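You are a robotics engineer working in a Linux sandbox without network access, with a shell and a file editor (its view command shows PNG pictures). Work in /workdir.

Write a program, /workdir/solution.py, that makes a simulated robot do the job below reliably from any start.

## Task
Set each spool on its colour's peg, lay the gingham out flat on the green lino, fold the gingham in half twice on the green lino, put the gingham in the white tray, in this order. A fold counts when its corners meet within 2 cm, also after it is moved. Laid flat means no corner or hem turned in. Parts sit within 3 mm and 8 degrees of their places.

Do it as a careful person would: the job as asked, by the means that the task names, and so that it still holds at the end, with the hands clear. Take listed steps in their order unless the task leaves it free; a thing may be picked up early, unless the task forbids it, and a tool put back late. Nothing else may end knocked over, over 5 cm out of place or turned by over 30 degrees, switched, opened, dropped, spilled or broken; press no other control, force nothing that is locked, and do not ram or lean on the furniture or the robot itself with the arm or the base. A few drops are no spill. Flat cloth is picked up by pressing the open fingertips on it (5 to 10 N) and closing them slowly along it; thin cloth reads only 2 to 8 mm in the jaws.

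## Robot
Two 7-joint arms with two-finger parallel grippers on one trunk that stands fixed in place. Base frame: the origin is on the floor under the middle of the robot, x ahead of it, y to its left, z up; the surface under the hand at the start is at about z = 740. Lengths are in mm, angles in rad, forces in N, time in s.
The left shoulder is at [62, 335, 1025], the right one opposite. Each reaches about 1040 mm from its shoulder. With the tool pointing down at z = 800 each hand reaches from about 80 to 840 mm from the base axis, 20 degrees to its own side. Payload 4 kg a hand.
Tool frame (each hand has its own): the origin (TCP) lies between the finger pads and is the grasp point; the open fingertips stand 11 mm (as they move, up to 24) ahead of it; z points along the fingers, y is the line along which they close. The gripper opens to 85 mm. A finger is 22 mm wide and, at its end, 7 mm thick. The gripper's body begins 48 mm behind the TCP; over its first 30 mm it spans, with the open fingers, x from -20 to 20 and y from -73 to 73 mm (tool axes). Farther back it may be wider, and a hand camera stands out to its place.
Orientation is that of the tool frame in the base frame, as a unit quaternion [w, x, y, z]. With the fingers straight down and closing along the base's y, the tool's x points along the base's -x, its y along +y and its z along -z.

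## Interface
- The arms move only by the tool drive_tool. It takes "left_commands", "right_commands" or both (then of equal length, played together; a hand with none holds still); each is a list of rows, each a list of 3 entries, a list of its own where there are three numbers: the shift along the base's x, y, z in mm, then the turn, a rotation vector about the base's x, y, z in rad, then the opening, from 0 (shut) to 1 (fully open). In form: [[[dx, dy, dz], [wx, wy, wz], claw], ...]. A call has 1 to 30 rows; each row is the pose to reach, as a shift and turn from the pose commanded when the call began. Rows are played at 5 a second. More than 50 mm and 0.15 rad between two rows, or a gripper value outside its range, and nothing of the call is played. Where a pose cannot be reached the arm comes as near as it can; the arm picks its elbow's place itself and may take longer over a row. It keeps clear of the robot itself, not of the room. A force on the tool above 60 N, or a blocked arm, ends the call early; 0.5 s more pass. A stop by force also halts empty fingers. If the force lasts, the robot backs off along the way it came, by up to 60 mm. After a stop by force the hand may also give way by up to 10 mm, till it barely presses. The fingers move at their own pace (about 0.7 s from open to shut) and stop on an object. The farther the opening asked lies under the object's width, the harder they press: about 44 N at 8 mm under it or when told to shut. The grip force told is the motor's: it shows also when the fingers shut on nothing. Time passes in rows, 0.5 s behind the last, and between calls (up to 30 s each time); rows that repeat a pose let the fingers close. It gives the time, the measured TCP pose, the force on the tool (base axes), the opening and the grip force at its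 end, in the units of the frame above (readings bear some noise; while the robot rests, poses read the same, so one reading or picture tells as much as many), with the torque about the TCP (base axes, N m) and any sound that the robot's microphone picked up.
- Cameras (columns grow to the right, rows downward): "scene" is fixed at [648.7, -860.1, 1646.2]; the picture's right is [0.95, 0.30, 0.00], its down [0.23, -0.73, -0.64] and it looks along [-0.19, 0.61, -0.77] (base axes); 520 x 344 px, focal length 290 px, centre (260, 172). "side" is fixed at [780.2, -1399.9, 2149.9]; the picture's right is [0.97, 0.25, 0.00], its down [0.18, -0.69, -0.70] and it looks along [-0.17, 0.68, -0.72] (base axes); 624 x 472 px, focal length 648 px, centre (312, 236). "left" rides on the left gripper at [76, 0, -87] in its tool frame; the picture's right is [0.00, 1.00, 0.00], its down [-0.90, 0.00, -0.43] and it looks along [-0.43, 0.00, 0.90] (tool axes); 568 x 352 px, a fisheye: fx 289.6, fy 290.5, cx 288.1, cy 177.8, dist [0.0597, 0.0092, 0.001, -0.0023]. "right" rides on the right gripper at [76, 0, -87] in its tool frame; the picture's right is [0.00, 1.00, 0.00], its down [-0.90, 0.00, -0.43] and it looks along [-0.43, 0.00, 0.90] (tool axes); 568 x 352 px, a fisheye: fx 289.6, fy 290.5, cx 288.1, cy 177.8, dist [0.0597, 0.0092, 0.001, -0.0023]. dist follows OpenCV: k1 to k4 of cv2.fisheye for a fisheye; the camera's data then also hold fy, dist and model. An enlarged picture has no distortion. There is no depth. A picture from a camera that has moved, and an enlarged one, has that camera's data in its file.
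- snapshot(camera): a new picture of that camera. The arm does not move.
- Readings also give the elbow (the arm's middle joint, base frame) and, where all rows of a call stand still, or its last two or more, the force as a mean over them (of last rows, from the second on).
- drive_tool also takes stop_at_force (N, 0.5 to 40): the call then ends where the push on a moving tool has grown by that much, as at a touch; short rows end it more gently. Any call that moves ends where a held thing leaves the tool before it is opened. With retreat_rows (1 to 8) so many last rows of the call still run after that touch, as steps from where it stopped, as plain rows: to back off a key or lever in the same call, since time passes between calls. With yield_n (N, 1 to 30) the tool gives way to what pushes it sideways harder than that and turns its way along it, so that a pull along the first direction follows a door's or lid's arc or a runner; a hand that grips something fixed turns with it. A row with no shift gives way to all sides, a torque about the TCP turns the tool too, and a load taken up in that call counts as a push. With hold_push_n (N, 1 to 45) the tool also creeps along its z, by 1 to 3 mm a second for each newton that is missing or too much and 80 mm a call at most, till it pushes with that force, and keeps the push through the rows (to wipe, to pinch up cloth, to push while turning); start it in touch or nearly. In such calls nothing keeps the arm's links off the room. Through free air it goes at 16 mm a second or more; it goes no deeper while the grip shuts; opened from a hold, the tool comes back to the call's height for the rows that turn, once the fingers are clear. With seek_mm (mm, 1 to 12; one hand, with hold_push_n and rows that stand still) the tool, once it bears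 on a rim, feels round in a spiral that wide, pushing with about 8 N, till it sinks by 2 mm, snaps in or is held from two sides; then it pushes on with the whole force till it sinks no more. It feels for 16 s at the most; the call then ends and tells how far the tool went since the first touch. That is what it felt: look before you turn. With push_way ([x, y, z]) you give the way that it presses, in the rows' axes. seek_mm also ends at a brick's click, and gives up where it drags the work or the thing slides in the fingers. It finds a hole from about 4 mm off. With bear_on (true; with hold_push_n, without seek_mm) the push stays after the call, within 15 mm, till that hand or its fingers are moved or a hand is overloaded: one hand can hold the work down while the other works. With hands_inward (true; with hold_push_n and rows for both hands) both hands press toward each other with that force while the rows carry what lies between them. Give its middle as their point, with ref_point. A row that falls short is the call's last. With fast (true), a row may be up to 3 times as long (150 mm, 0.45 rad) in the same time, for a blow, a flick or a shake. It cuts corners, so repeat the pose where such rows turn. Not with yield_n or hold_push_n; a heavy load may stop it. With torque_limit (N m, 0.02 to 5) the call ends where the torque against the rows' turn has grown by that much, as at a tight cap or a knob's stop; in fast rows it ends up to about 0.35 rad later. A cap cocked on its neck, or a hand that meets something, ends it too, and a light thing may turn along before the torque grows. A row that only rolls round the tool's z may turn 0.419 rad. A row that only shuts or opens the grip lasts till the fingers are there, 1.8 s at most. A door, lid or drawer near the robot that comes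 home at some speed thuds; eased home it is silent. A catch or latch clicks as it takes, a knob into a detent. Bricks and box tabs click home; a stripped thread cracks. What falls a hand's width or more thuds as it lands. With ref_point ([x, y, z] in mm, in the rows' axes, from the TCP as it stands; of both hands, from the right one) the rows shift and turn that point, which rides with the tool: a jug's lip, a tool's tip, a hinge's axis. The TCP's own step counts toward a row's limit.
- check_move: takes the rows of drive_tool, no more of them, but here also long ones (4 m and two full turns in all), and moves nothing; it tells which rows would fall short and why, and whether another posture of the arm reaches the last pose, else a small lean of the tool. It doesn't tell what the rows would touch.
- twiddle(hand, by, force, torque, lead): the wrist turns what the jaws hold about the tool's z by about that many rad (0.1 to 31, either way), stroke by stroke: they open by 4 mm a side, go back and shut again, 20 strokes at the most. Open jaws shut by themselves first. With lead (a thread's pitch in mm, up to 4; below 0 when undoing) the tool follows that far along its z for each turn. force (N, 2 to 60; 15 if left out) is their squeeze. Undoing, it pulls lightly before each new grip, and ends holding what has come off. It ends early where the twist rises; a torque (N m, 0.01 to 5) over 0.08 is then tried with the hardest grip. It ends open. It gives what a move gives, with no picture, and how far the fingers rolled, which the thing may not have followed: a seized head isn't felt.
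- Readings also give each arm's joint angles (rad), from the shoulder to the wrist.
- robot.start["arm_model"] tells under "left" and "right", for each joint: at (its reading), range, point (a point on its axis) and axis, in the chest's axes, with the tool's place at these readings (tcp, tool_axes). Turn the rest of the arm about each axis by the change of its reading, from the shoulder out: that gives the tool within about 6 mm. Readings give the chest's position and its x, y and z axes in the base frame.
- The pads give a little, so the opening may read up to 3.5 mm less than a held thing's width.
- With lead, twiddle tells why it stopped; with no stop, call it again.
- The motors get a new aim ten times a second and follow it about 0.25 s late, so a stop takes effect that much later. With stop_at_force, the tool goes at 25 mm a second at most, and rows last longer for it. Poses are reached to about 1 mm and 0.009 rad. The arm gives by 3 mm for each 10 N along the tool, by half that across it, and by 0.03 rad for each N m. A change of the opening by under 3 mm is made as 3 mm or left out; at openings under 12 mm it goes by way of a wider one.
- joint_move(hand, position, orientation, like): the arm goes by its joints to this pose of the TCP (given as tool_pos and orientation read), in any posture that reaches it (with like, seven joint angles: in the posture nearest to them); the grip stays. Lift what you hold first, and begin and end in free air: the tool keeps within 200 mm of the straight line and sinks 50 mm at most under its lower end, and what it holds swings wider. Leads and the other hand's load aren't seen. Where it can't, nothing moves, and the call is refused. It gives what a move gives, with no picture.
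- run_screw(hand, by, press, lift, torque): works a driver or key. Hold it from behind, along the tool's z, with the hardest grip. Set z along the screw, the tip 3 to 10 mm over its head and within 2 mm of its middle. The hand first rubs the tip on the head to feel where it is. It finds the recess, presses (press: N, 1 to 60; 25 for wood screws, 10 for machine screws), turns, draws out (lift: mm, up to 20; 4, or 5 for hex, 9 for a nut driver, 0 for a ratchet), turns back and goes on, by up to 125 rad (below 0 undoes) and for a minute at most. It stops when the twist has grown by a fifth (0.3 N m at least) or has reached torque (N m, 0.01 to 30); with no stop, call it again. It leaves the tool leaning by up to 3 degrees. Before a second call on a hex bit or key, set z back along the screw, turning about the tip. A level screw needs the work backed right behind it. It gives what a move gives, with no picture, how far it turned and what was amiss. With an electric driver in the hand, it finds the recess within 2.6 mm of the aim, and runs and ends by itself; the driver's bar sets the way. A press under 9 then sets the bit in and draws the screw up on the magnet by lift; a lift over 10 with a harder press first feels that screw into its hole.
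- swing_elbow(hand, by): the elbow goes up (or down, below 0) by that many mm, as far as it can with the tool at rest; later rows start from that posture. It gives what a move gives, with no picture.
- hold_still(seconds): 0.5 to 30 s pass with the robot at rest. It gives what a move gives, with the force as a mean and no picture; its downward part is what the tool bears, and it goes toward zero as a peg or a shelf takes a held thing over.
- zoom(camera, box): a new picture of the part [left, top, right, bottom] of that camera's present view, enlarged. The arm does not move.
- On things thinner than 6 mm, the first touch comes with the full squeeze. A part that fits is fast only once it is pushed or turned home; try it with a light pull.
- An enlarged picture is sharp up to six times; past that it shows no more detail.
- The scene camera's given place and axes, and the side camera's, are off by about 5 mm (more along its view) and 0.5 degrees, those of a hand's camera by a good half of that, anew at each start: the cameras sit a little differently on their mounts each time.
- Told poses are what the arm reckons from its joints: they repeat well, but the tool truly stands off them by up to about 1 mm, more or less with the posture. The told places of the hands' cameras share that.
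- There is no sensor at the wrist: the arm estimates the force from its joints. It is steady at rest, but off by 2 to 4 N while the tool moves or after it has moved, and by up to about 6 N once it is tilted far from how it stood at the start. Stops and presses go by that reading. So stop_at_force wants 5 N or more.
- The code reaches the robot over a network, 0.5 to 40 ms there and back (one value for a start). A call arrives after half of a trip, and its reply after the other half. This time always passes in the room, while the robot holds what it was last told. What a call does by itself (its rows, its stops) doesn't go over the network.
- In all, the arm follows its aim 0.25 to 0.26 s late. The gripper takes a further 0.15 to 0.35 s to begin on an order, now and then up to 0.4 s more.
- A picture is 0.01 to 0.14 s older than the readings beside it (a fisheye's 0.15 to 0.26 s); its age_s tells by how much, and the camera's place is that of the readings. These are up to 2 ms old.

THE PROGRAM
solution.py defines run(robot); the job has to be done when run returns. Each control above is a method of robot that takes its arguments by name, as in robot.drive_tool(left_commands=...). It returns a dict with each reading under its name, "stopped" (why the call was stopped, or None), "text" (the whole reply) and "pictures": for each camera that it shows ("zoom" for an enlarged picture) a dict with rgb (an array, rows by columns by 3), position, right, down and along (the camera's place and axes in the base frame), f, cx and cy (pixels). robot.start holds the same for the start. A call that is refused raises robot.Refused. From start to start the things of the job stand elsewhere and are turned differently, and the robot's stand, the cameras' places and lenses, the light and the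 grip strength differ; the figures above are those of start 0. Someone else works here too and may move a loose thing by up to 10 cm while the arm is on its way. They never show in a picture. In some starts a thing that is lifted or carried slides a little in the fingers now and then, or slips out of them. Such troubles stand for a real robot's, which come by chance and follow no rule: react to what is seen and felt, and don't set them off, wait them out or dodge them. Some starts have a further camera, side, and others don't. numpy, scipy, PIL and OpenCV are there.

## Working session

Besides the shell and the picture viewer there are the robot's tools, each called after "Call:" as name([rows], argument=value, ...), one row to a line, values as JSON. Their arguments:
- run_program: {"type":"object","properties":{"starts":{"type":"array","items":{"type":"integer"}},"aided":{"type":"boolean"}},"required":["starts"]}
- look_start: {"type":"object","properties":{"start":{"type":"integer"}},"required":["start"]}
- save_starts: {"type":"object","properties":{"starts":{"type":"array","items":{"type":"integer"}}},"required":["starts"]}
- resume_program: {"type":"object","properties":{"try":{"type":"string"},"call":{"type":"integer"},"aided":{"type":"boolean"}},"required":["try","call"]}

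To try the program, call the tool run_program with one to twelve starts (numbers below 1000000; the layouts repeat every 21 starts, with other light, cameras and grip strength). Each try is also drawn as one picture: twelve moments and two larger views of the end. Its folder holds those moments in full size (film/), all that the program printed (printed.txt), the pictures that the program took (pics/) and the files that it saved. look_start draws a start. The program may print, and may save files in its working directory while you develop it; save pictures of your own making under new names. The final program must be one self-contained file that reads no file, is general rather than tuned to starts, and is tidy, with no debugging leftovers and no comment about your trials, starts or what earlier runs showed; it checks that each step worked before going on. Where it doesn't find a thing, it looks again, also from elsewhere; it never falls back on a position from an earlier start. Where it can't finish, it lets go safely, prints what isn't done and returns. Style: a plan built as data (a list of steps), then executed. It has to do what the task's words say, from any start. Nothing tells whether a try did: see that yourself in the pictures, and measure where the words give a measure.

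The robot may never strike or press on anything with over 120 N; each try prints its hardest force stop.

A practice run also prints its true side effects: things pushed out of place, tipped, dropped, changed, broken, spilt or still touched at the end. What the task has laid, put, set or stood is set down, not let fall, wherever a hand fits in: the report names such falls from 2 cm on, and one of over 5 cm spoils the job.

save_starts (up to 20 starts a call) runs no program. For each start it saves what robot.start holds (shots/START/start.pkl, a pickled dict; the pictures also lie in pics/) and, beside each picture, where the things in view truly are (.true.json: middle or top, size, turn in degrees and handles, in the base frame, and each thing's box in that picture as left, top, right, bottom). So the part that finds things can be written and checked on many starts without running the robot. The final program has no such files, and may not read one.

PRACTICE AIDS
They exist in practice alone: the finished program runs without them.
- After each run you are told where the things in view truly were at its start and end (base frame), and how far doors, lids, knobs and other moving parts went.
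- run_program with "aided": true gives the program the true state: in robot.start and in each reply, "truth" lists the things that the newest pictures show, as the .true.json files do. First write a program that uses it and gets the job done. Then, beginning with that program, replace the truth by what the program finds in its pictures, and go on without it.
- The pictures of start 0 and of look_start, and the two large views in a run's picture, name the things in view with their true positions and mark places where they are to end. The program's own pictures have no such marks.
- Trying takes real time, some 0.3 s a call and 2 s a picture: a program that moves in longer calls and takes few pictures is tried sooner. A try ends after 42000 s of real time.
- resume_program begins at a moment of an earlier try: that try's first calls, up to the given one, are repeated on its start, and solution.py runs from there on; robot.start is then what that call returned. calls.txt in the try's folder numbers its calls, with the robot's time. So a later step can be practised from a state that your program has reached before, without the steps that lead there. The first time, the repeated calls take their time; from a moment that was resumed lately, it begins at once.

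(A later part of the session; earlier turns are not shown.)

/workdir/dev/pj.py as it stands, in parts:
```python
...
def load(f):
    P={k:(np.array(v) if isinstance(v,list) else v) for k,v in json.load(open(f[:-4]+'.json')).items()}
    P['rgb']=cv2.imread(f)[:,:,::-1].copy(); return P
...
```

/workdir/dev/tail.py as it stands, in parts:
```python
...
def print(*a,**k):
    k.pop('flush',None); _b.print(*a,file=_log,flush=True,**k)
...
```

```bash
cd /workdir && cat dev/spools.py dev/e12.py dev/e13.py
```

```text
# ---------------------------------------------------------------- the spools

TURNING_LEAN = 0.52


class Grasp:
    """A pose that takes a spool, the spool's middle then, and what can be done with that hold."""

    def __init__(self, hand, middle, yaw, lean, ahead, width, use, liking=0.0, axis_turn=0.0):
        self.lean, self.width, self.use, self.liking, self.axis_turn = lean, width, use, liking, axis_turn
        pose = Pose(middle, easy_yaw(hand, middle, yaw, 2 * np.pi), lean * toward(yaw), width)
        self.pose = pose.shifted(-pose.axes @ ahead)
        self.in_hand = np.array(ahead, float)

    def holding(self, middle, yaw, lean=None):
        """The pose that brings the held spool's middle there."""
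        pose = Pose(middle, yaw, (self.lean if lean is None else lean) * toward(yaw), 0)
        return pose.shifted(-pose.axes @ self.in_hand)


class Spools:
    """Sets the spools on their pegs with the hand that is nearer to the stand."""

    def __init__(self, bench):
        self.bench, self.arms, self.done = bench, bench.arms, set()
        self.hand, self.row, self.board = "left", None, None

    def look_for_pegs(self, xy):
        picture = self.bench.look(self.hand, xy, 380, np.pi / 2, WIDE)
        holes = find_holes(Map([picture], STAND_TOP + SPOOL_LENGTH, xy, 260))
        return find_pegs(Map([picture], STAND_TOP, xy, 300, 1.5), holes)

    def find_stand(self):
        """Finds the pegs and notes which of them bear a spool."""
        bench = self.bench
        rough = self.row or find_pegs(Map(bench.overview, STAND_TOP, (540, -85), np.array([400, 640]), 2.0))
        places = [(x, y) for y in (300, 100, -100) for x in (440, 640)]
        for xy in ([rough[2][1]] if rough else []) + places:
            row = self.look_for_pegs(xy)
            if row and norm(row[2][1] - xy) > 40:
                row = self.look_for_pegs(row[2][1])
            names = [name for name, _ in self.row or row or []]
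            if not row or set(names) != set(COLOURS):
                continue
            self.row = [(name, p) for name, (_, p) in zip(names, row)]
            self.done = {name for name, (bare, _) in zip(names, row) if not bare}
            self.pegs, self.stand, self.way = dict(self.row), row[2][1], unit(row[-1][1] - row[0][1])
            if self.board is None:
                view, beside = bench.table, np.array(list(self.pegs.values()))
                side = min((1, -1), key=lambda s: view.at(view.lino, beside + s * 75 * across(self.way)).mean())
                self.board = self.stand + side * 40 * across(self.way)
            return
        raise Trouble("the pegs are not in sight")

    def off_board(self, xy):
        """The shortest way from the board to this place."""
        axes = np.array([self.way, across(self.way)])
        local = axes @ (xy - self.board)
        return (local - np.clip(local, [-155, -80], [155, 80])) @ axes

    def spools_in(self, picture, xy, half):
        tops, sides = (Map([picture], TABLE + z, xy, half) for z in (48, 19))
        lying = find_lying(sides)
        standing = [Spool(p) for p in find_holes(tops)
                    if all(norm(picture.onto(at(p, tops.z), sides.z) - s.xy) > 25 for s in lying)]
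        barred = sides.box(self.stand, self.way, 152, 38) | sides.grown(sides.gingham(), -18)
        return [s for s in standing + lying if sides.at(barred, s.xy) < 0.5 and self.bench.on_lino(s.xy, 20)]

    def search(self):
        """Yields the loose spools, near the board first and then all over the lino."""
        front = unit(self.board - self.stand)
        places = [self.board + x * self.way + 45 * front for x in (-110, 110)]
        wider = [p for p in self.board + lattice(np.arange(-300, 601, 200), np.arange(-650, 201, 200))
                 if self.bench.on_lino(p, 40) and norm(p - SHOULDER[self.hand][:2]) < 780]
        for xy in places + sorted(wider, key=lambda p: norm(p - self.board)):
            found = self.spools_in(self.bench.look(self.hand, xy, 380), xy, 220)
            yield from sorted(found, key=lambda s: (s.axis is not None, norm(s.xy - xy)))

    def look_closely(self, xy):
        """The spool that is now nearest to this place, seen from straight above, and the room around it."""
        for _ in range(3):
            picture = self.bench.look(self.hand, xy, 270)
            found = self.spools_in(picture, xy, 130)
            if not found:
                break
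            spool = min(found, key=lambda s: norm(s.xy - xy))
            if norm(spool.xy - xy) > 25:
                xy = spool.xy
                continue
            view = Map([picture] + self.bench.overview, TABLE + 15, xy, 200)
            board = view.box(self.board, self.way, 155, 80)
            cloth = view.gingham()
            things = view.grown(view.grown(~view.lino & ~view.grown(board, 8) & ~view.grown(cloth, 5), -2), 2)
            things = (things | view.grown(cloth, -20)) & ~spool.footprint(view, 8) & self.bench.on_lino(view.xy, -12)
            others = [s.footprint(view) for s in found if s is not spool]
            row = view.box(self.stand, self.way, 135, 15)
            levels = {BOARD_TOP + 1: board, STAND_TOP + 1: view.box(self.stand, self.way, 148, 28),
                      BOARD_TOP + SPOOL_LENGTH + 2: np.any(others + [things], 0), STAND_TOP + SPOOL_LENGTH + 2: row}
            return spool, view, {height: view.distance(mask) for height, mask in levels.items()}
        raise Trouble("a spool is no longer where it was seen")

    def grasps(self, spool):
        """The ways to take this spool."""
        off = self.off_board(spool.xy)
        floor = BOARD_TOP if norm(off) < 7 else TABLE
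        if spool.axis is None:
            may_lean = 7 <= norm(off) < 40
            middle = at(spool.xy - may_lean * 5 * unit(off), floor + SPOOL_LENGTH / 2)
            for yaw, lean in lattice(np.arange(24) * np.pi / 12, (0.25, 0.42)):
                ahead = np.array([6 * np.sin(lean), 0, 8 + 6 * np.cos(lean)])
                liking = -8 * lean - may_lean * 12 * abs(unit(off) @ across(toward(yaw)))
                yield Grasp(self.hand, middle, yaw, lean, ahead, 44 + 4 * may_lean, "move" if may_lean else "peg", liking)
            return
        middle = at(spool.xy, floor + SPOOL_RADIUS)
        for yaw in heading(spool.axis) + np.array([0, np.pi]):
            yield Grasp(self.hand, middle, yaw, TURNING_LEAN, (0, 0, 15.5), 42, "stand", 6)
            for lean in (0, 0.25, -0.25):
                yield Grasp(self.hand, middle, yaw, lean, (0, 0, 13), 42, "lay", -4 * abs(lean), np.pi / 2)
                yield Grasp(self.hand, middle, yaw + np.pi / 2, lean, (0, 0, 24), 54, "lay", -2 - 4 * abs(lean))

    def choose(self, spool, view, levels):
        """The best grasp and the room it has."""
        options = []
        for grasp in self.grasps(spool):
            twist = abs(grasp.pose.yaw - mid_yaw(self.hand, spool.xy))
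            if twist < 2.5 and in_reach(self.hand, grasp.pose):
                room = clearance(view, levels, grasp.pose)
                options.append((2 * min(room, 7) + 0.05 * min(room, 30) + grasp.liking - 0.5 * twist, room, grasp))
        if not options:
            raise Trouble("a spool is out of reach")
        return max(options, key=lambda option: option[0])[:0:-1]

    def take(self, grasp):
        bench, hand = self.bench, self.hand
        back = -grasp.pose.axes[:, 2] if grasp.use == "stand" else UP
        bench.travel(hand, grasp.pose.shifted(42 * back))
        if not self.arms.go(hand, grasp.pose, stop_at_force=9) and norm(self.arms.pose(hand).p - grasp.pose.p) > 4:
            raise Trouble("the fingers met something")
        self.arms.grip({hand: 0})
        if not grasp.width - 23 < self.arms.opening(hand) < grasp.width - 5:
            self.arms.grip({hand: grasp.width})
            raise Trouble("the fingers missed the spool")

    def carry(self, goal):
        self.bench.travel(self.hand, goal, STAND_TOP + SPOOL_LENGTH + 48)
        if self.arms.opening(self.hand) < 20:
            raise Trouble("the spool slipped out")

    def let_go(self, grasp, back=UP):
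        self.arms.grip({self.hand: grasp.width + 4})
        self.bench.go(self.hand, self.arms.pose(self.hand).shifted(50 * back), step=25)

    def find_room(self, spool):
        """A place on the lino that is free just now and where the hand can lie low."""
        bench = self.bench

        def best(view):
            reach = np.linalg.norm(view.xy - SHOULDER[self.hand][:2], axis=-1)
            allowed = (reach > 535) & (reach < 610) & (view.xy[..., 0] > 400)
            return bench.free_place(view, spool.xy, allowed, spool.footprint(view, 20))

        place = best(bench.table)
        return best(Map([bench.look(self.hand, place, 380, box=WIDE)] + bench.overview, TABLE, place, 220, 2.0))

    def set_down(self, grasp, place):
        """Sets the held spool down, upright if the hold allows it."""
        bench, hand = self.bench, self.hand
        floor = BOARD_TOP if norm(self.off_board(place)) < 7 else TABLE
        middle = at(place, floor + (SPOOL_RADIUS if grasp.use == "lay" else SPOOL_LENGTH / 2))
        yaw = mid_yaw(hand, place)
        if grasp.use == "stand":
            pose = grasp.holding(middle, yaw, TURNING_LEAN - np.pi / 2)
            self.carry(grasp.holding(middle + 90 * UP, yaw, 0))
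            bench.go(hand, pose.shifted(70 * UP), pose.shifted(40 * UP), pose.shifted(16 * UP))
        else:
            pose = grasp.holding(middle, grasp.pose.yaw if grasp.use == "peg" else yaw + grasp.axis_turn)
            self.carry(pose.shifted(18 * UP))
        self.arms.go(hand, pose.shifted(-10 * UP), stop_at_force=6)
        self.let_go(grasp, unit(UP - pose.axes[:, 2]))

    def set_on_peg(self, grasp):
        """Names the held spool's colour and sets it on that peg; False if it is still in the hand."""
        bench, hand = self.bench, self.hand
        now = self.arms.pose(hand)
        bench.go(hand, within_reach(hand, now.but(p=at(now.p, CLEAR_Z))))
        picture, now = bench.picture(hand, FINGERTIPS), self.arms.pose(hand)
        colour = thread_colour(picture, now.p + now.axes @ grasp.in_hand - UP * SPOOL_LENGTH / 2)
        if colour in self.done:
            return False
        yaw = easy_yaw(hand, self.pegs[colour], heading(self.way))
        self.carry(within_reach(hand, grasp.holding(at(self.pegs[colour], PEG_TOP + 52), yaw)))
        peg = find_disc(bench.picture(hand, FINGERTIPS), self.pegs[colour])
        print("peg", colour, peg, self.pegs[colour])
        if peg is None:
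            return False
        seated = grasp.holding(at(peg, STAND_TOP + SPOOL_LENGTH / 2), yaw)
        bench.go(hand, seated.shifted(UP * (PEG_TOP - STAND_TOP + 12)), step=20)
        self.arms.go(hand, seated.shifted(-8 * UP), stop_at_force=7)
        if self.arms.pose(hand).p[2] > seated.p[2] + 16:
            self.arms.go(hand, *[self.arms.pose(hand)] * 3, hold_push_n=8, seek_mm=5, push_way=[0, 0, -1])
            print("sought")
        print("seated", self.arms.pose(hand).p - seated.p)
        if self.arms.pose(hand).p[2] > seated.p[2] + 16:
            return False
        self.let_go(grasp)
        self.done.add(colour)
        return True

    def handle(self, xy, fussy):
        """Works on the spool at this place till it is on its peg; False if it has too little room as yet."""
        place = None
        for _ in range(5):
            spool, view, levels = self.look_closely(xy)
            grasp, room = self.choose(spool, view, levels)
            note(self, spool, grasp, room)
            if room < 2 and fussy:
                return False
            if grasp.use != "peg" and place is None:
                place, xy = self.find_room(spool), spool.xy
                continue
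            self.take(grasp)
            if grasp.use != "peg":
                self.set_down(grasp, place)
                xy = place
            elif self.set_on_peg(grasp):
                return True
            else:
                self.set_down(grasp, spool.xy)
                self.find_stand()
                break
        raise Trouble("a spool would not go on its peg")

    def recover(self):
        """Sets down what the hand may still hold and lifts it clear."""
        hand = self.hand
        if self.arms.asked[hand] == 0 and self.arms.opening(hand) > 20:
            self.arms.go(hand, self.arms.pose(hand).shifted(-150 * UP), stop_at_force=6)
            self.arms.grip({hand: self.arms.opening(hand) + 16})
        self.arms.go(hand, within_reach(hand, self.arms.pose(hand).shifted(70 * UP)))

    def set_all(self):
        self.find_stand()
        for _ in range(len(COLOURS) + 7):
            try:
                put_off = []
                for spool in itertools.islice(self.search(), len(COLOURS) - len(self.done)):
                    if self.handle(spool.xy, True):
                        break
                    put_off.append(spool)
                else:
                    if not put_off:
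                        raise Trouble("no loose spool is in sight")
                    self.handle(put_off[0].xy, False)
            except Trouble as trouble:
                print(f"spools: {trouble}; looking again")
                self.recover()
            if len(self.done) == len(COLOURS):
                self.find_stand()
            if len(self.done) == len(COLOURS):
                return
        raise Trouble("not on their pegs: " + ", ".join(c for c in COLOURS if c not in self.done))
def run(robot):
    LIMIT[0]=400
    t=time.time(); B=Bench(Spy(robot)); B.survey(); B.calibrate(); print(stamp(),B.offsets)
    cv2.imwrite('table.png',B.table.rgb[::-1,:,::-1].astype(np.uint8))
    S=Spools(B); S.set_all(); print(stamp(),'DONE',time.time()-t)
    B.park('left')
import os
def run(robot):
    global FROM_SIDE,PINCH_WIDTH,INWARD_DRAG,SMOOTH,ENOUGH
    k=int(os.getcwd().split('start')[-1])%4
    FROM_SIDE,PINCH_WIDTH,INWARD_DRAG,SMOOTH=[(45,40,24,True),(45,40,0,False),(34,32,14,True),(45,40,0,True)][k]
    over_table.__defaults__=(PINCH_WIDTH,)
    so=Cloth.smooth_out
    def s2(self,*a): FINE[0]+=1; return so(self,*a)
    Cloth.smooth_out=s2; ENOUGH=lambda:FINE[0]>=3
    t=time.time(); B=begin(robot,330); B.go_home(); print('variant',k,[B.arms.last[h+'_joint angles'] for h in HANDS]); B.survey(); B.calibrate(); print(stamp(),B.offsets)
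    C=Cloth(B); sq=C.lay_flat(); print(stamp(),'FLAT',sq.corners,time.time()-t)
```

```bash
cd /workdir && cat summ2.py; ls shots/0 shots/0/pics; python3 - <<'E'
import json,glob
f=sorted(glob.glob('/workdir/shots/0/**/*.true.json',recursive=True))[-1]; d=json.load(open(f)); print(f,str(d)[:900])
E
```

```text
import pickle, json, glob, numpy as np
for s in range(21):
    T={}
    for f in glob.glob(f'shots/{s}/pics/*.true.json'):
        for t in json.load(open(f))['things']: T[t['name']]=t
    L=np.array(T['green lino']['top'][:2])
    o=f"{s:2d} L{L.astype(int)} tray{(np.array(T['fabric tray']['top'][:2])-L).astype(int)}/{T['fabric tray']['yaw']+90:.0f} g{(np.array(T['gingham']['centre'][:2])-L).astype(int)} "
    B=np.array(T['thread board']['centre'][:2])
    for c in 'red green blue yellow black'.split():
        t=T.get(c+' linen spool')
        if t is None: o+=' ?';continue
        r=(np.array(t['centre'][:2])-B).astype(int)
        o+=f" {c[:3]}({r[0]},{r[1]},{t['centre'][2]:.0f}" + (f" T{t['tilt']}/{t['yaw']:.0f}" if t['tilt'] else '')+')'
    print(o)
print(set(t['name'] for s in range(40) for f in glob.glob(f'shots/{s}/pics/*.true.json') for t in json.load(open(f))['things']))
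print([ (s,list(pickle.load(open(f'shots/{s}/start.pkl','rb'))['pictures'])) for s in range(40) if len(pickle.load(open(f'shots/{s}/start.pkl','rb'))['pictures'])!=4])
for s in range(0,40,3):
    p=pickle.load(open(f'shots/{s}/start.pkl','rb'))['pictures']
    print(s,[(c,p[c]['rgb'].shape[:2],p[c]['f'],p[c].get('model')) for c in p])
shots/0:
pics
start.pkl

shots/0/pics:
000_left.json
000_left.png
000_left.true.json
000_right.json
000_right.png
000_right.true.json
000_scene.json
000_scene.png
000_scene.true.json
000_side.json
000_side.png
000_side.true.json
/workdir/shots/0/pics/000_side.true.json {'time_s': 0.0, 'things': [{'name': 'red linen spool', 'centre': [565.0, 176.0, 769.0], 'size': [30.0, 30.0, 42.0], 'yaw': 163.0, 'tilt': 0, 'foot_top_z': [748.0, 790.0], 'box': [368, 180, 378, 196]}, {'name': 'green linen spool', 'centre': [574.0, 238.0, 769.0], 'size': [30.0, 30.0, 42.0], 'yaw': -177.0, 'tilt': 0, 'foot_top_z': [748.0, 790.0], 'box': [374, 168, 384, 184]}, {'name': 'blue linen spool', 'centre': [334.0, 231.0, 769.0], 'size': [30.0, 30.0, 42.0], 'yaw': -153.0, 'tilt': 0, 'foot_top_z': [748.0, 790.0], 'box': [303, 159, 312, 174]}, {'name': 'yellow linen spool', 'centre': [383.0, 207.0, 769.0], 'size': [30.0, 30.0, 42.0], 'yaw': -90.0, 'tilt': 0, 'foot_top_z': [748.0, 790.0], 'box': [315, 165, 325, 181]}, {'name': 'black linen spool', 'centre': [503.0, 207.0, 769.0], 'size': [30.0, 30.0, 42.0], 'yaw': -90.0, 'tilt': 0, 'foot_top_z': [748.0, 790.0], 'box': [351, 171, 361, 
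```

```bash
cd /workdir && cat > dev/lay.py <<'E'
import json,glob,numpy as np
def layout(s):
    T={}
    for f in glob.glob(f'/workdir/shots/{s}/pics/*.true.json'):
        for t in json.load(open(f))['things']: T[t['name']]=t
    p=lambda n:np.array((T[n].get('centre') or T[n].get('top'))[:2])
    L,tr,b=p('green lino'),p('fabric tray'),p('thread board'); a=np.radians((T['fabric tray']['yaw']+45)%90-45)
    R=np.array([[np.cos(a),-np.sin(a)],[np.sin(a),np.cos(a)]]); c=tr+np.array([[130,130],[-130,130]])@R.T
    e=np.linspace(c[0],c[1],100); rim=e[(e[:,0]>320)&(e[:,0]<700),1].max()
    return L,tr,a,rim,b[1]-80,c
if __name__=='__main__':
  for s in range(21):
    L,tr,a,rim,edge,c=layout(s)
    print(s,'L',L,'tray',tr,round(np.degrees(a)),'rim',round(rim),'edge',edge,'gap',round(edge-rim),'corners',c.round().astype(int).tolist())
E
python3 dev/lay.py
```

```text
0 L [540. -85.] tray [ 432. -390.] 10 rim -239 edge 175.0 gap 414 corners [[537, -239], [281, -285]]
1 L [540. -35.] tray [ 425. -282.] -11 rim -130 edge 225.0 gap 355 corners [[577, -179], [322, -130]]
2 L [590. -35.] tray [ 474. -397.] 7 rim -252 edge 225.0 gap 477 corners [[587, -252], [329, -284]]
3 L [ 540. -135.] tray [ 403. -512.] -3 rim -378 edge 125.0 gap 503 corners [[540, -389], [280, -375]]
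4 L [490. -85.] tray [ 360. -432.] -8 rim -295 edge 175.0 gap 470 corners [[507, -321], [249, -285]]
5 L [ 490. -185.] tray [ 417. -521.] 2 rim -387 edge 75.0 gap 462 corners [[542, -387], [283, -396]]
6 L [540. -85.] tray [ 441. -406.] 6 rim -263 edge 175.0 gap 438 corners [[557, -263], [298, -290]]
7 L [ 540. -135.] tray [ 437. -395.] -3 rim -259 edge 125.0 gap 384 corners [[574, -272], [314, -258]]
8 L [590. -85.] tray [ 476. -430.] 17 rim -268 edge 175.0 gap 443 corners [[562, -268], [314, -344]]
9 L [540. -85.] tray [ 415. -396.] 9 rim -247 edge 175.0 gap 422 corners [[523, -247], [266, -288]]
10 L [540. -35.] tray [ 446. -301.] -17 rim -139 edge 225.0 gap 364 corners [[608, -215], [360, -139]]
11 L [ 590. -185.] tray [ 445. -460.] -2 rim -326 edge 75.0 gap 401 corners [[579, -335], [320, -326]]
12 L [540. -35.] tray [ 441. -362.] 18 rim -198 edge 225.0 gap 423 corners [[524, -198], [277, -279]]
13 L [ 490. -135.] tray [ 412. -477.] 5 rim -336 edge 125.0 gap 461 corners [[530, -336], [271, -359]]
14 L [490. -35.] tray [ 392. -366.] 13 rim -210 edge 225.0 gap 435 corners [[489, -210], [236, -269]]
15 L [540. -85.] tray [ 429. -419.] 0 rim -289 edge 175.0 gap 464 corners [[559, -289], [299, -289]]
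16 L [490. -35.] tray [ 423. -409.] -1 rim -277 edge 225.0 gap 502 corners [[555, -281], [295, -277]]
17 L [ 590. -185.] tray [ 503. -484.] 1 rim -352 edge 75.0 gap 427 corners [[631, -352], [371, -356]]
18 L [ 490. -135.] tray [ 385. -453.] -9 rim -311 edge 125.0 gap 436 corners [[534, -345], [277, -304]]
19 L [490.  15.] tray [ 369. -353.] -4 rim -219 edge 275.0 gap 494 corners [[508, -232], [248, -214]]
20 L [540. -85.] tray [ 461. -389.] -4 rim -250 edge 175.0 gap 425 corners [[600, -268], [340, -250]]
```

```bash
cd /workdir && ls runs | grep -E "^01[89]|^03[34]" | tr '\n' ' '; ls runs/018_start16/pics | head -12; cat dev/mont.py | head -20; python3 dev/mont.py view/m.png 8 190 runs/018_start*/table.png
```

```text
018_start0 018_start1 018_start10 018_start16 018_start19 018_start20 018_start3 018_start7 019_start15 019_start18 019_start19 019_start3 019_start8 033_start8 034_start18 034_start3 034_start5 034_start8 000_left.json
000_left.png
000_right.json
000_right.png
000_scene.json
000_scene.png
000_side.json
000_side.png
006_zoom.json
006_zoom.png
008_zoom.json
008_zoom.png
import sys, cv2, numpy as np
def mont(files, out, cols=3, w=568, h=None, label=True):
    ims=[]
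    for f in files:
        im=cv2.imread(f) if isinstance(f,str) else f
        hh=h or int(im.shape[0]*w/im.shape[1])
        s=min(w/im.shape[1], hh/im.shape[0])
        im=cv2.resize(im,(int(im.shape[1]*s),int(im.shape[0]*s)),interpolation=cv2.INTER_AREA if s<1 else cv2.INTER_CUBIC)
        if label and isinstance(f,str): cv2.putText(im,f.split('/')[-1][:-4],(3,14),0,0.5,(0,255,255),1)
        ims.append(im)
    rows=[]
    for i in range(0,len(ims),cols):
        r=ims[i:i+cols]; H=max(x.shape[0] for x in r)
        row=np.zeros((H,w*cols,3),np.uint8)
        for j,x in enumerate(r): row[:x.shape[0],j*w:j*w+x.shape[1]]=x
        rows.append(row)
    cv2.imwrite(out,np.vstack(rows))
if __name__=='__main__':
    mont(sys.argv[4:], sys.argv[1], int(sys.argv[2]), int(sys.argv[3]))
```

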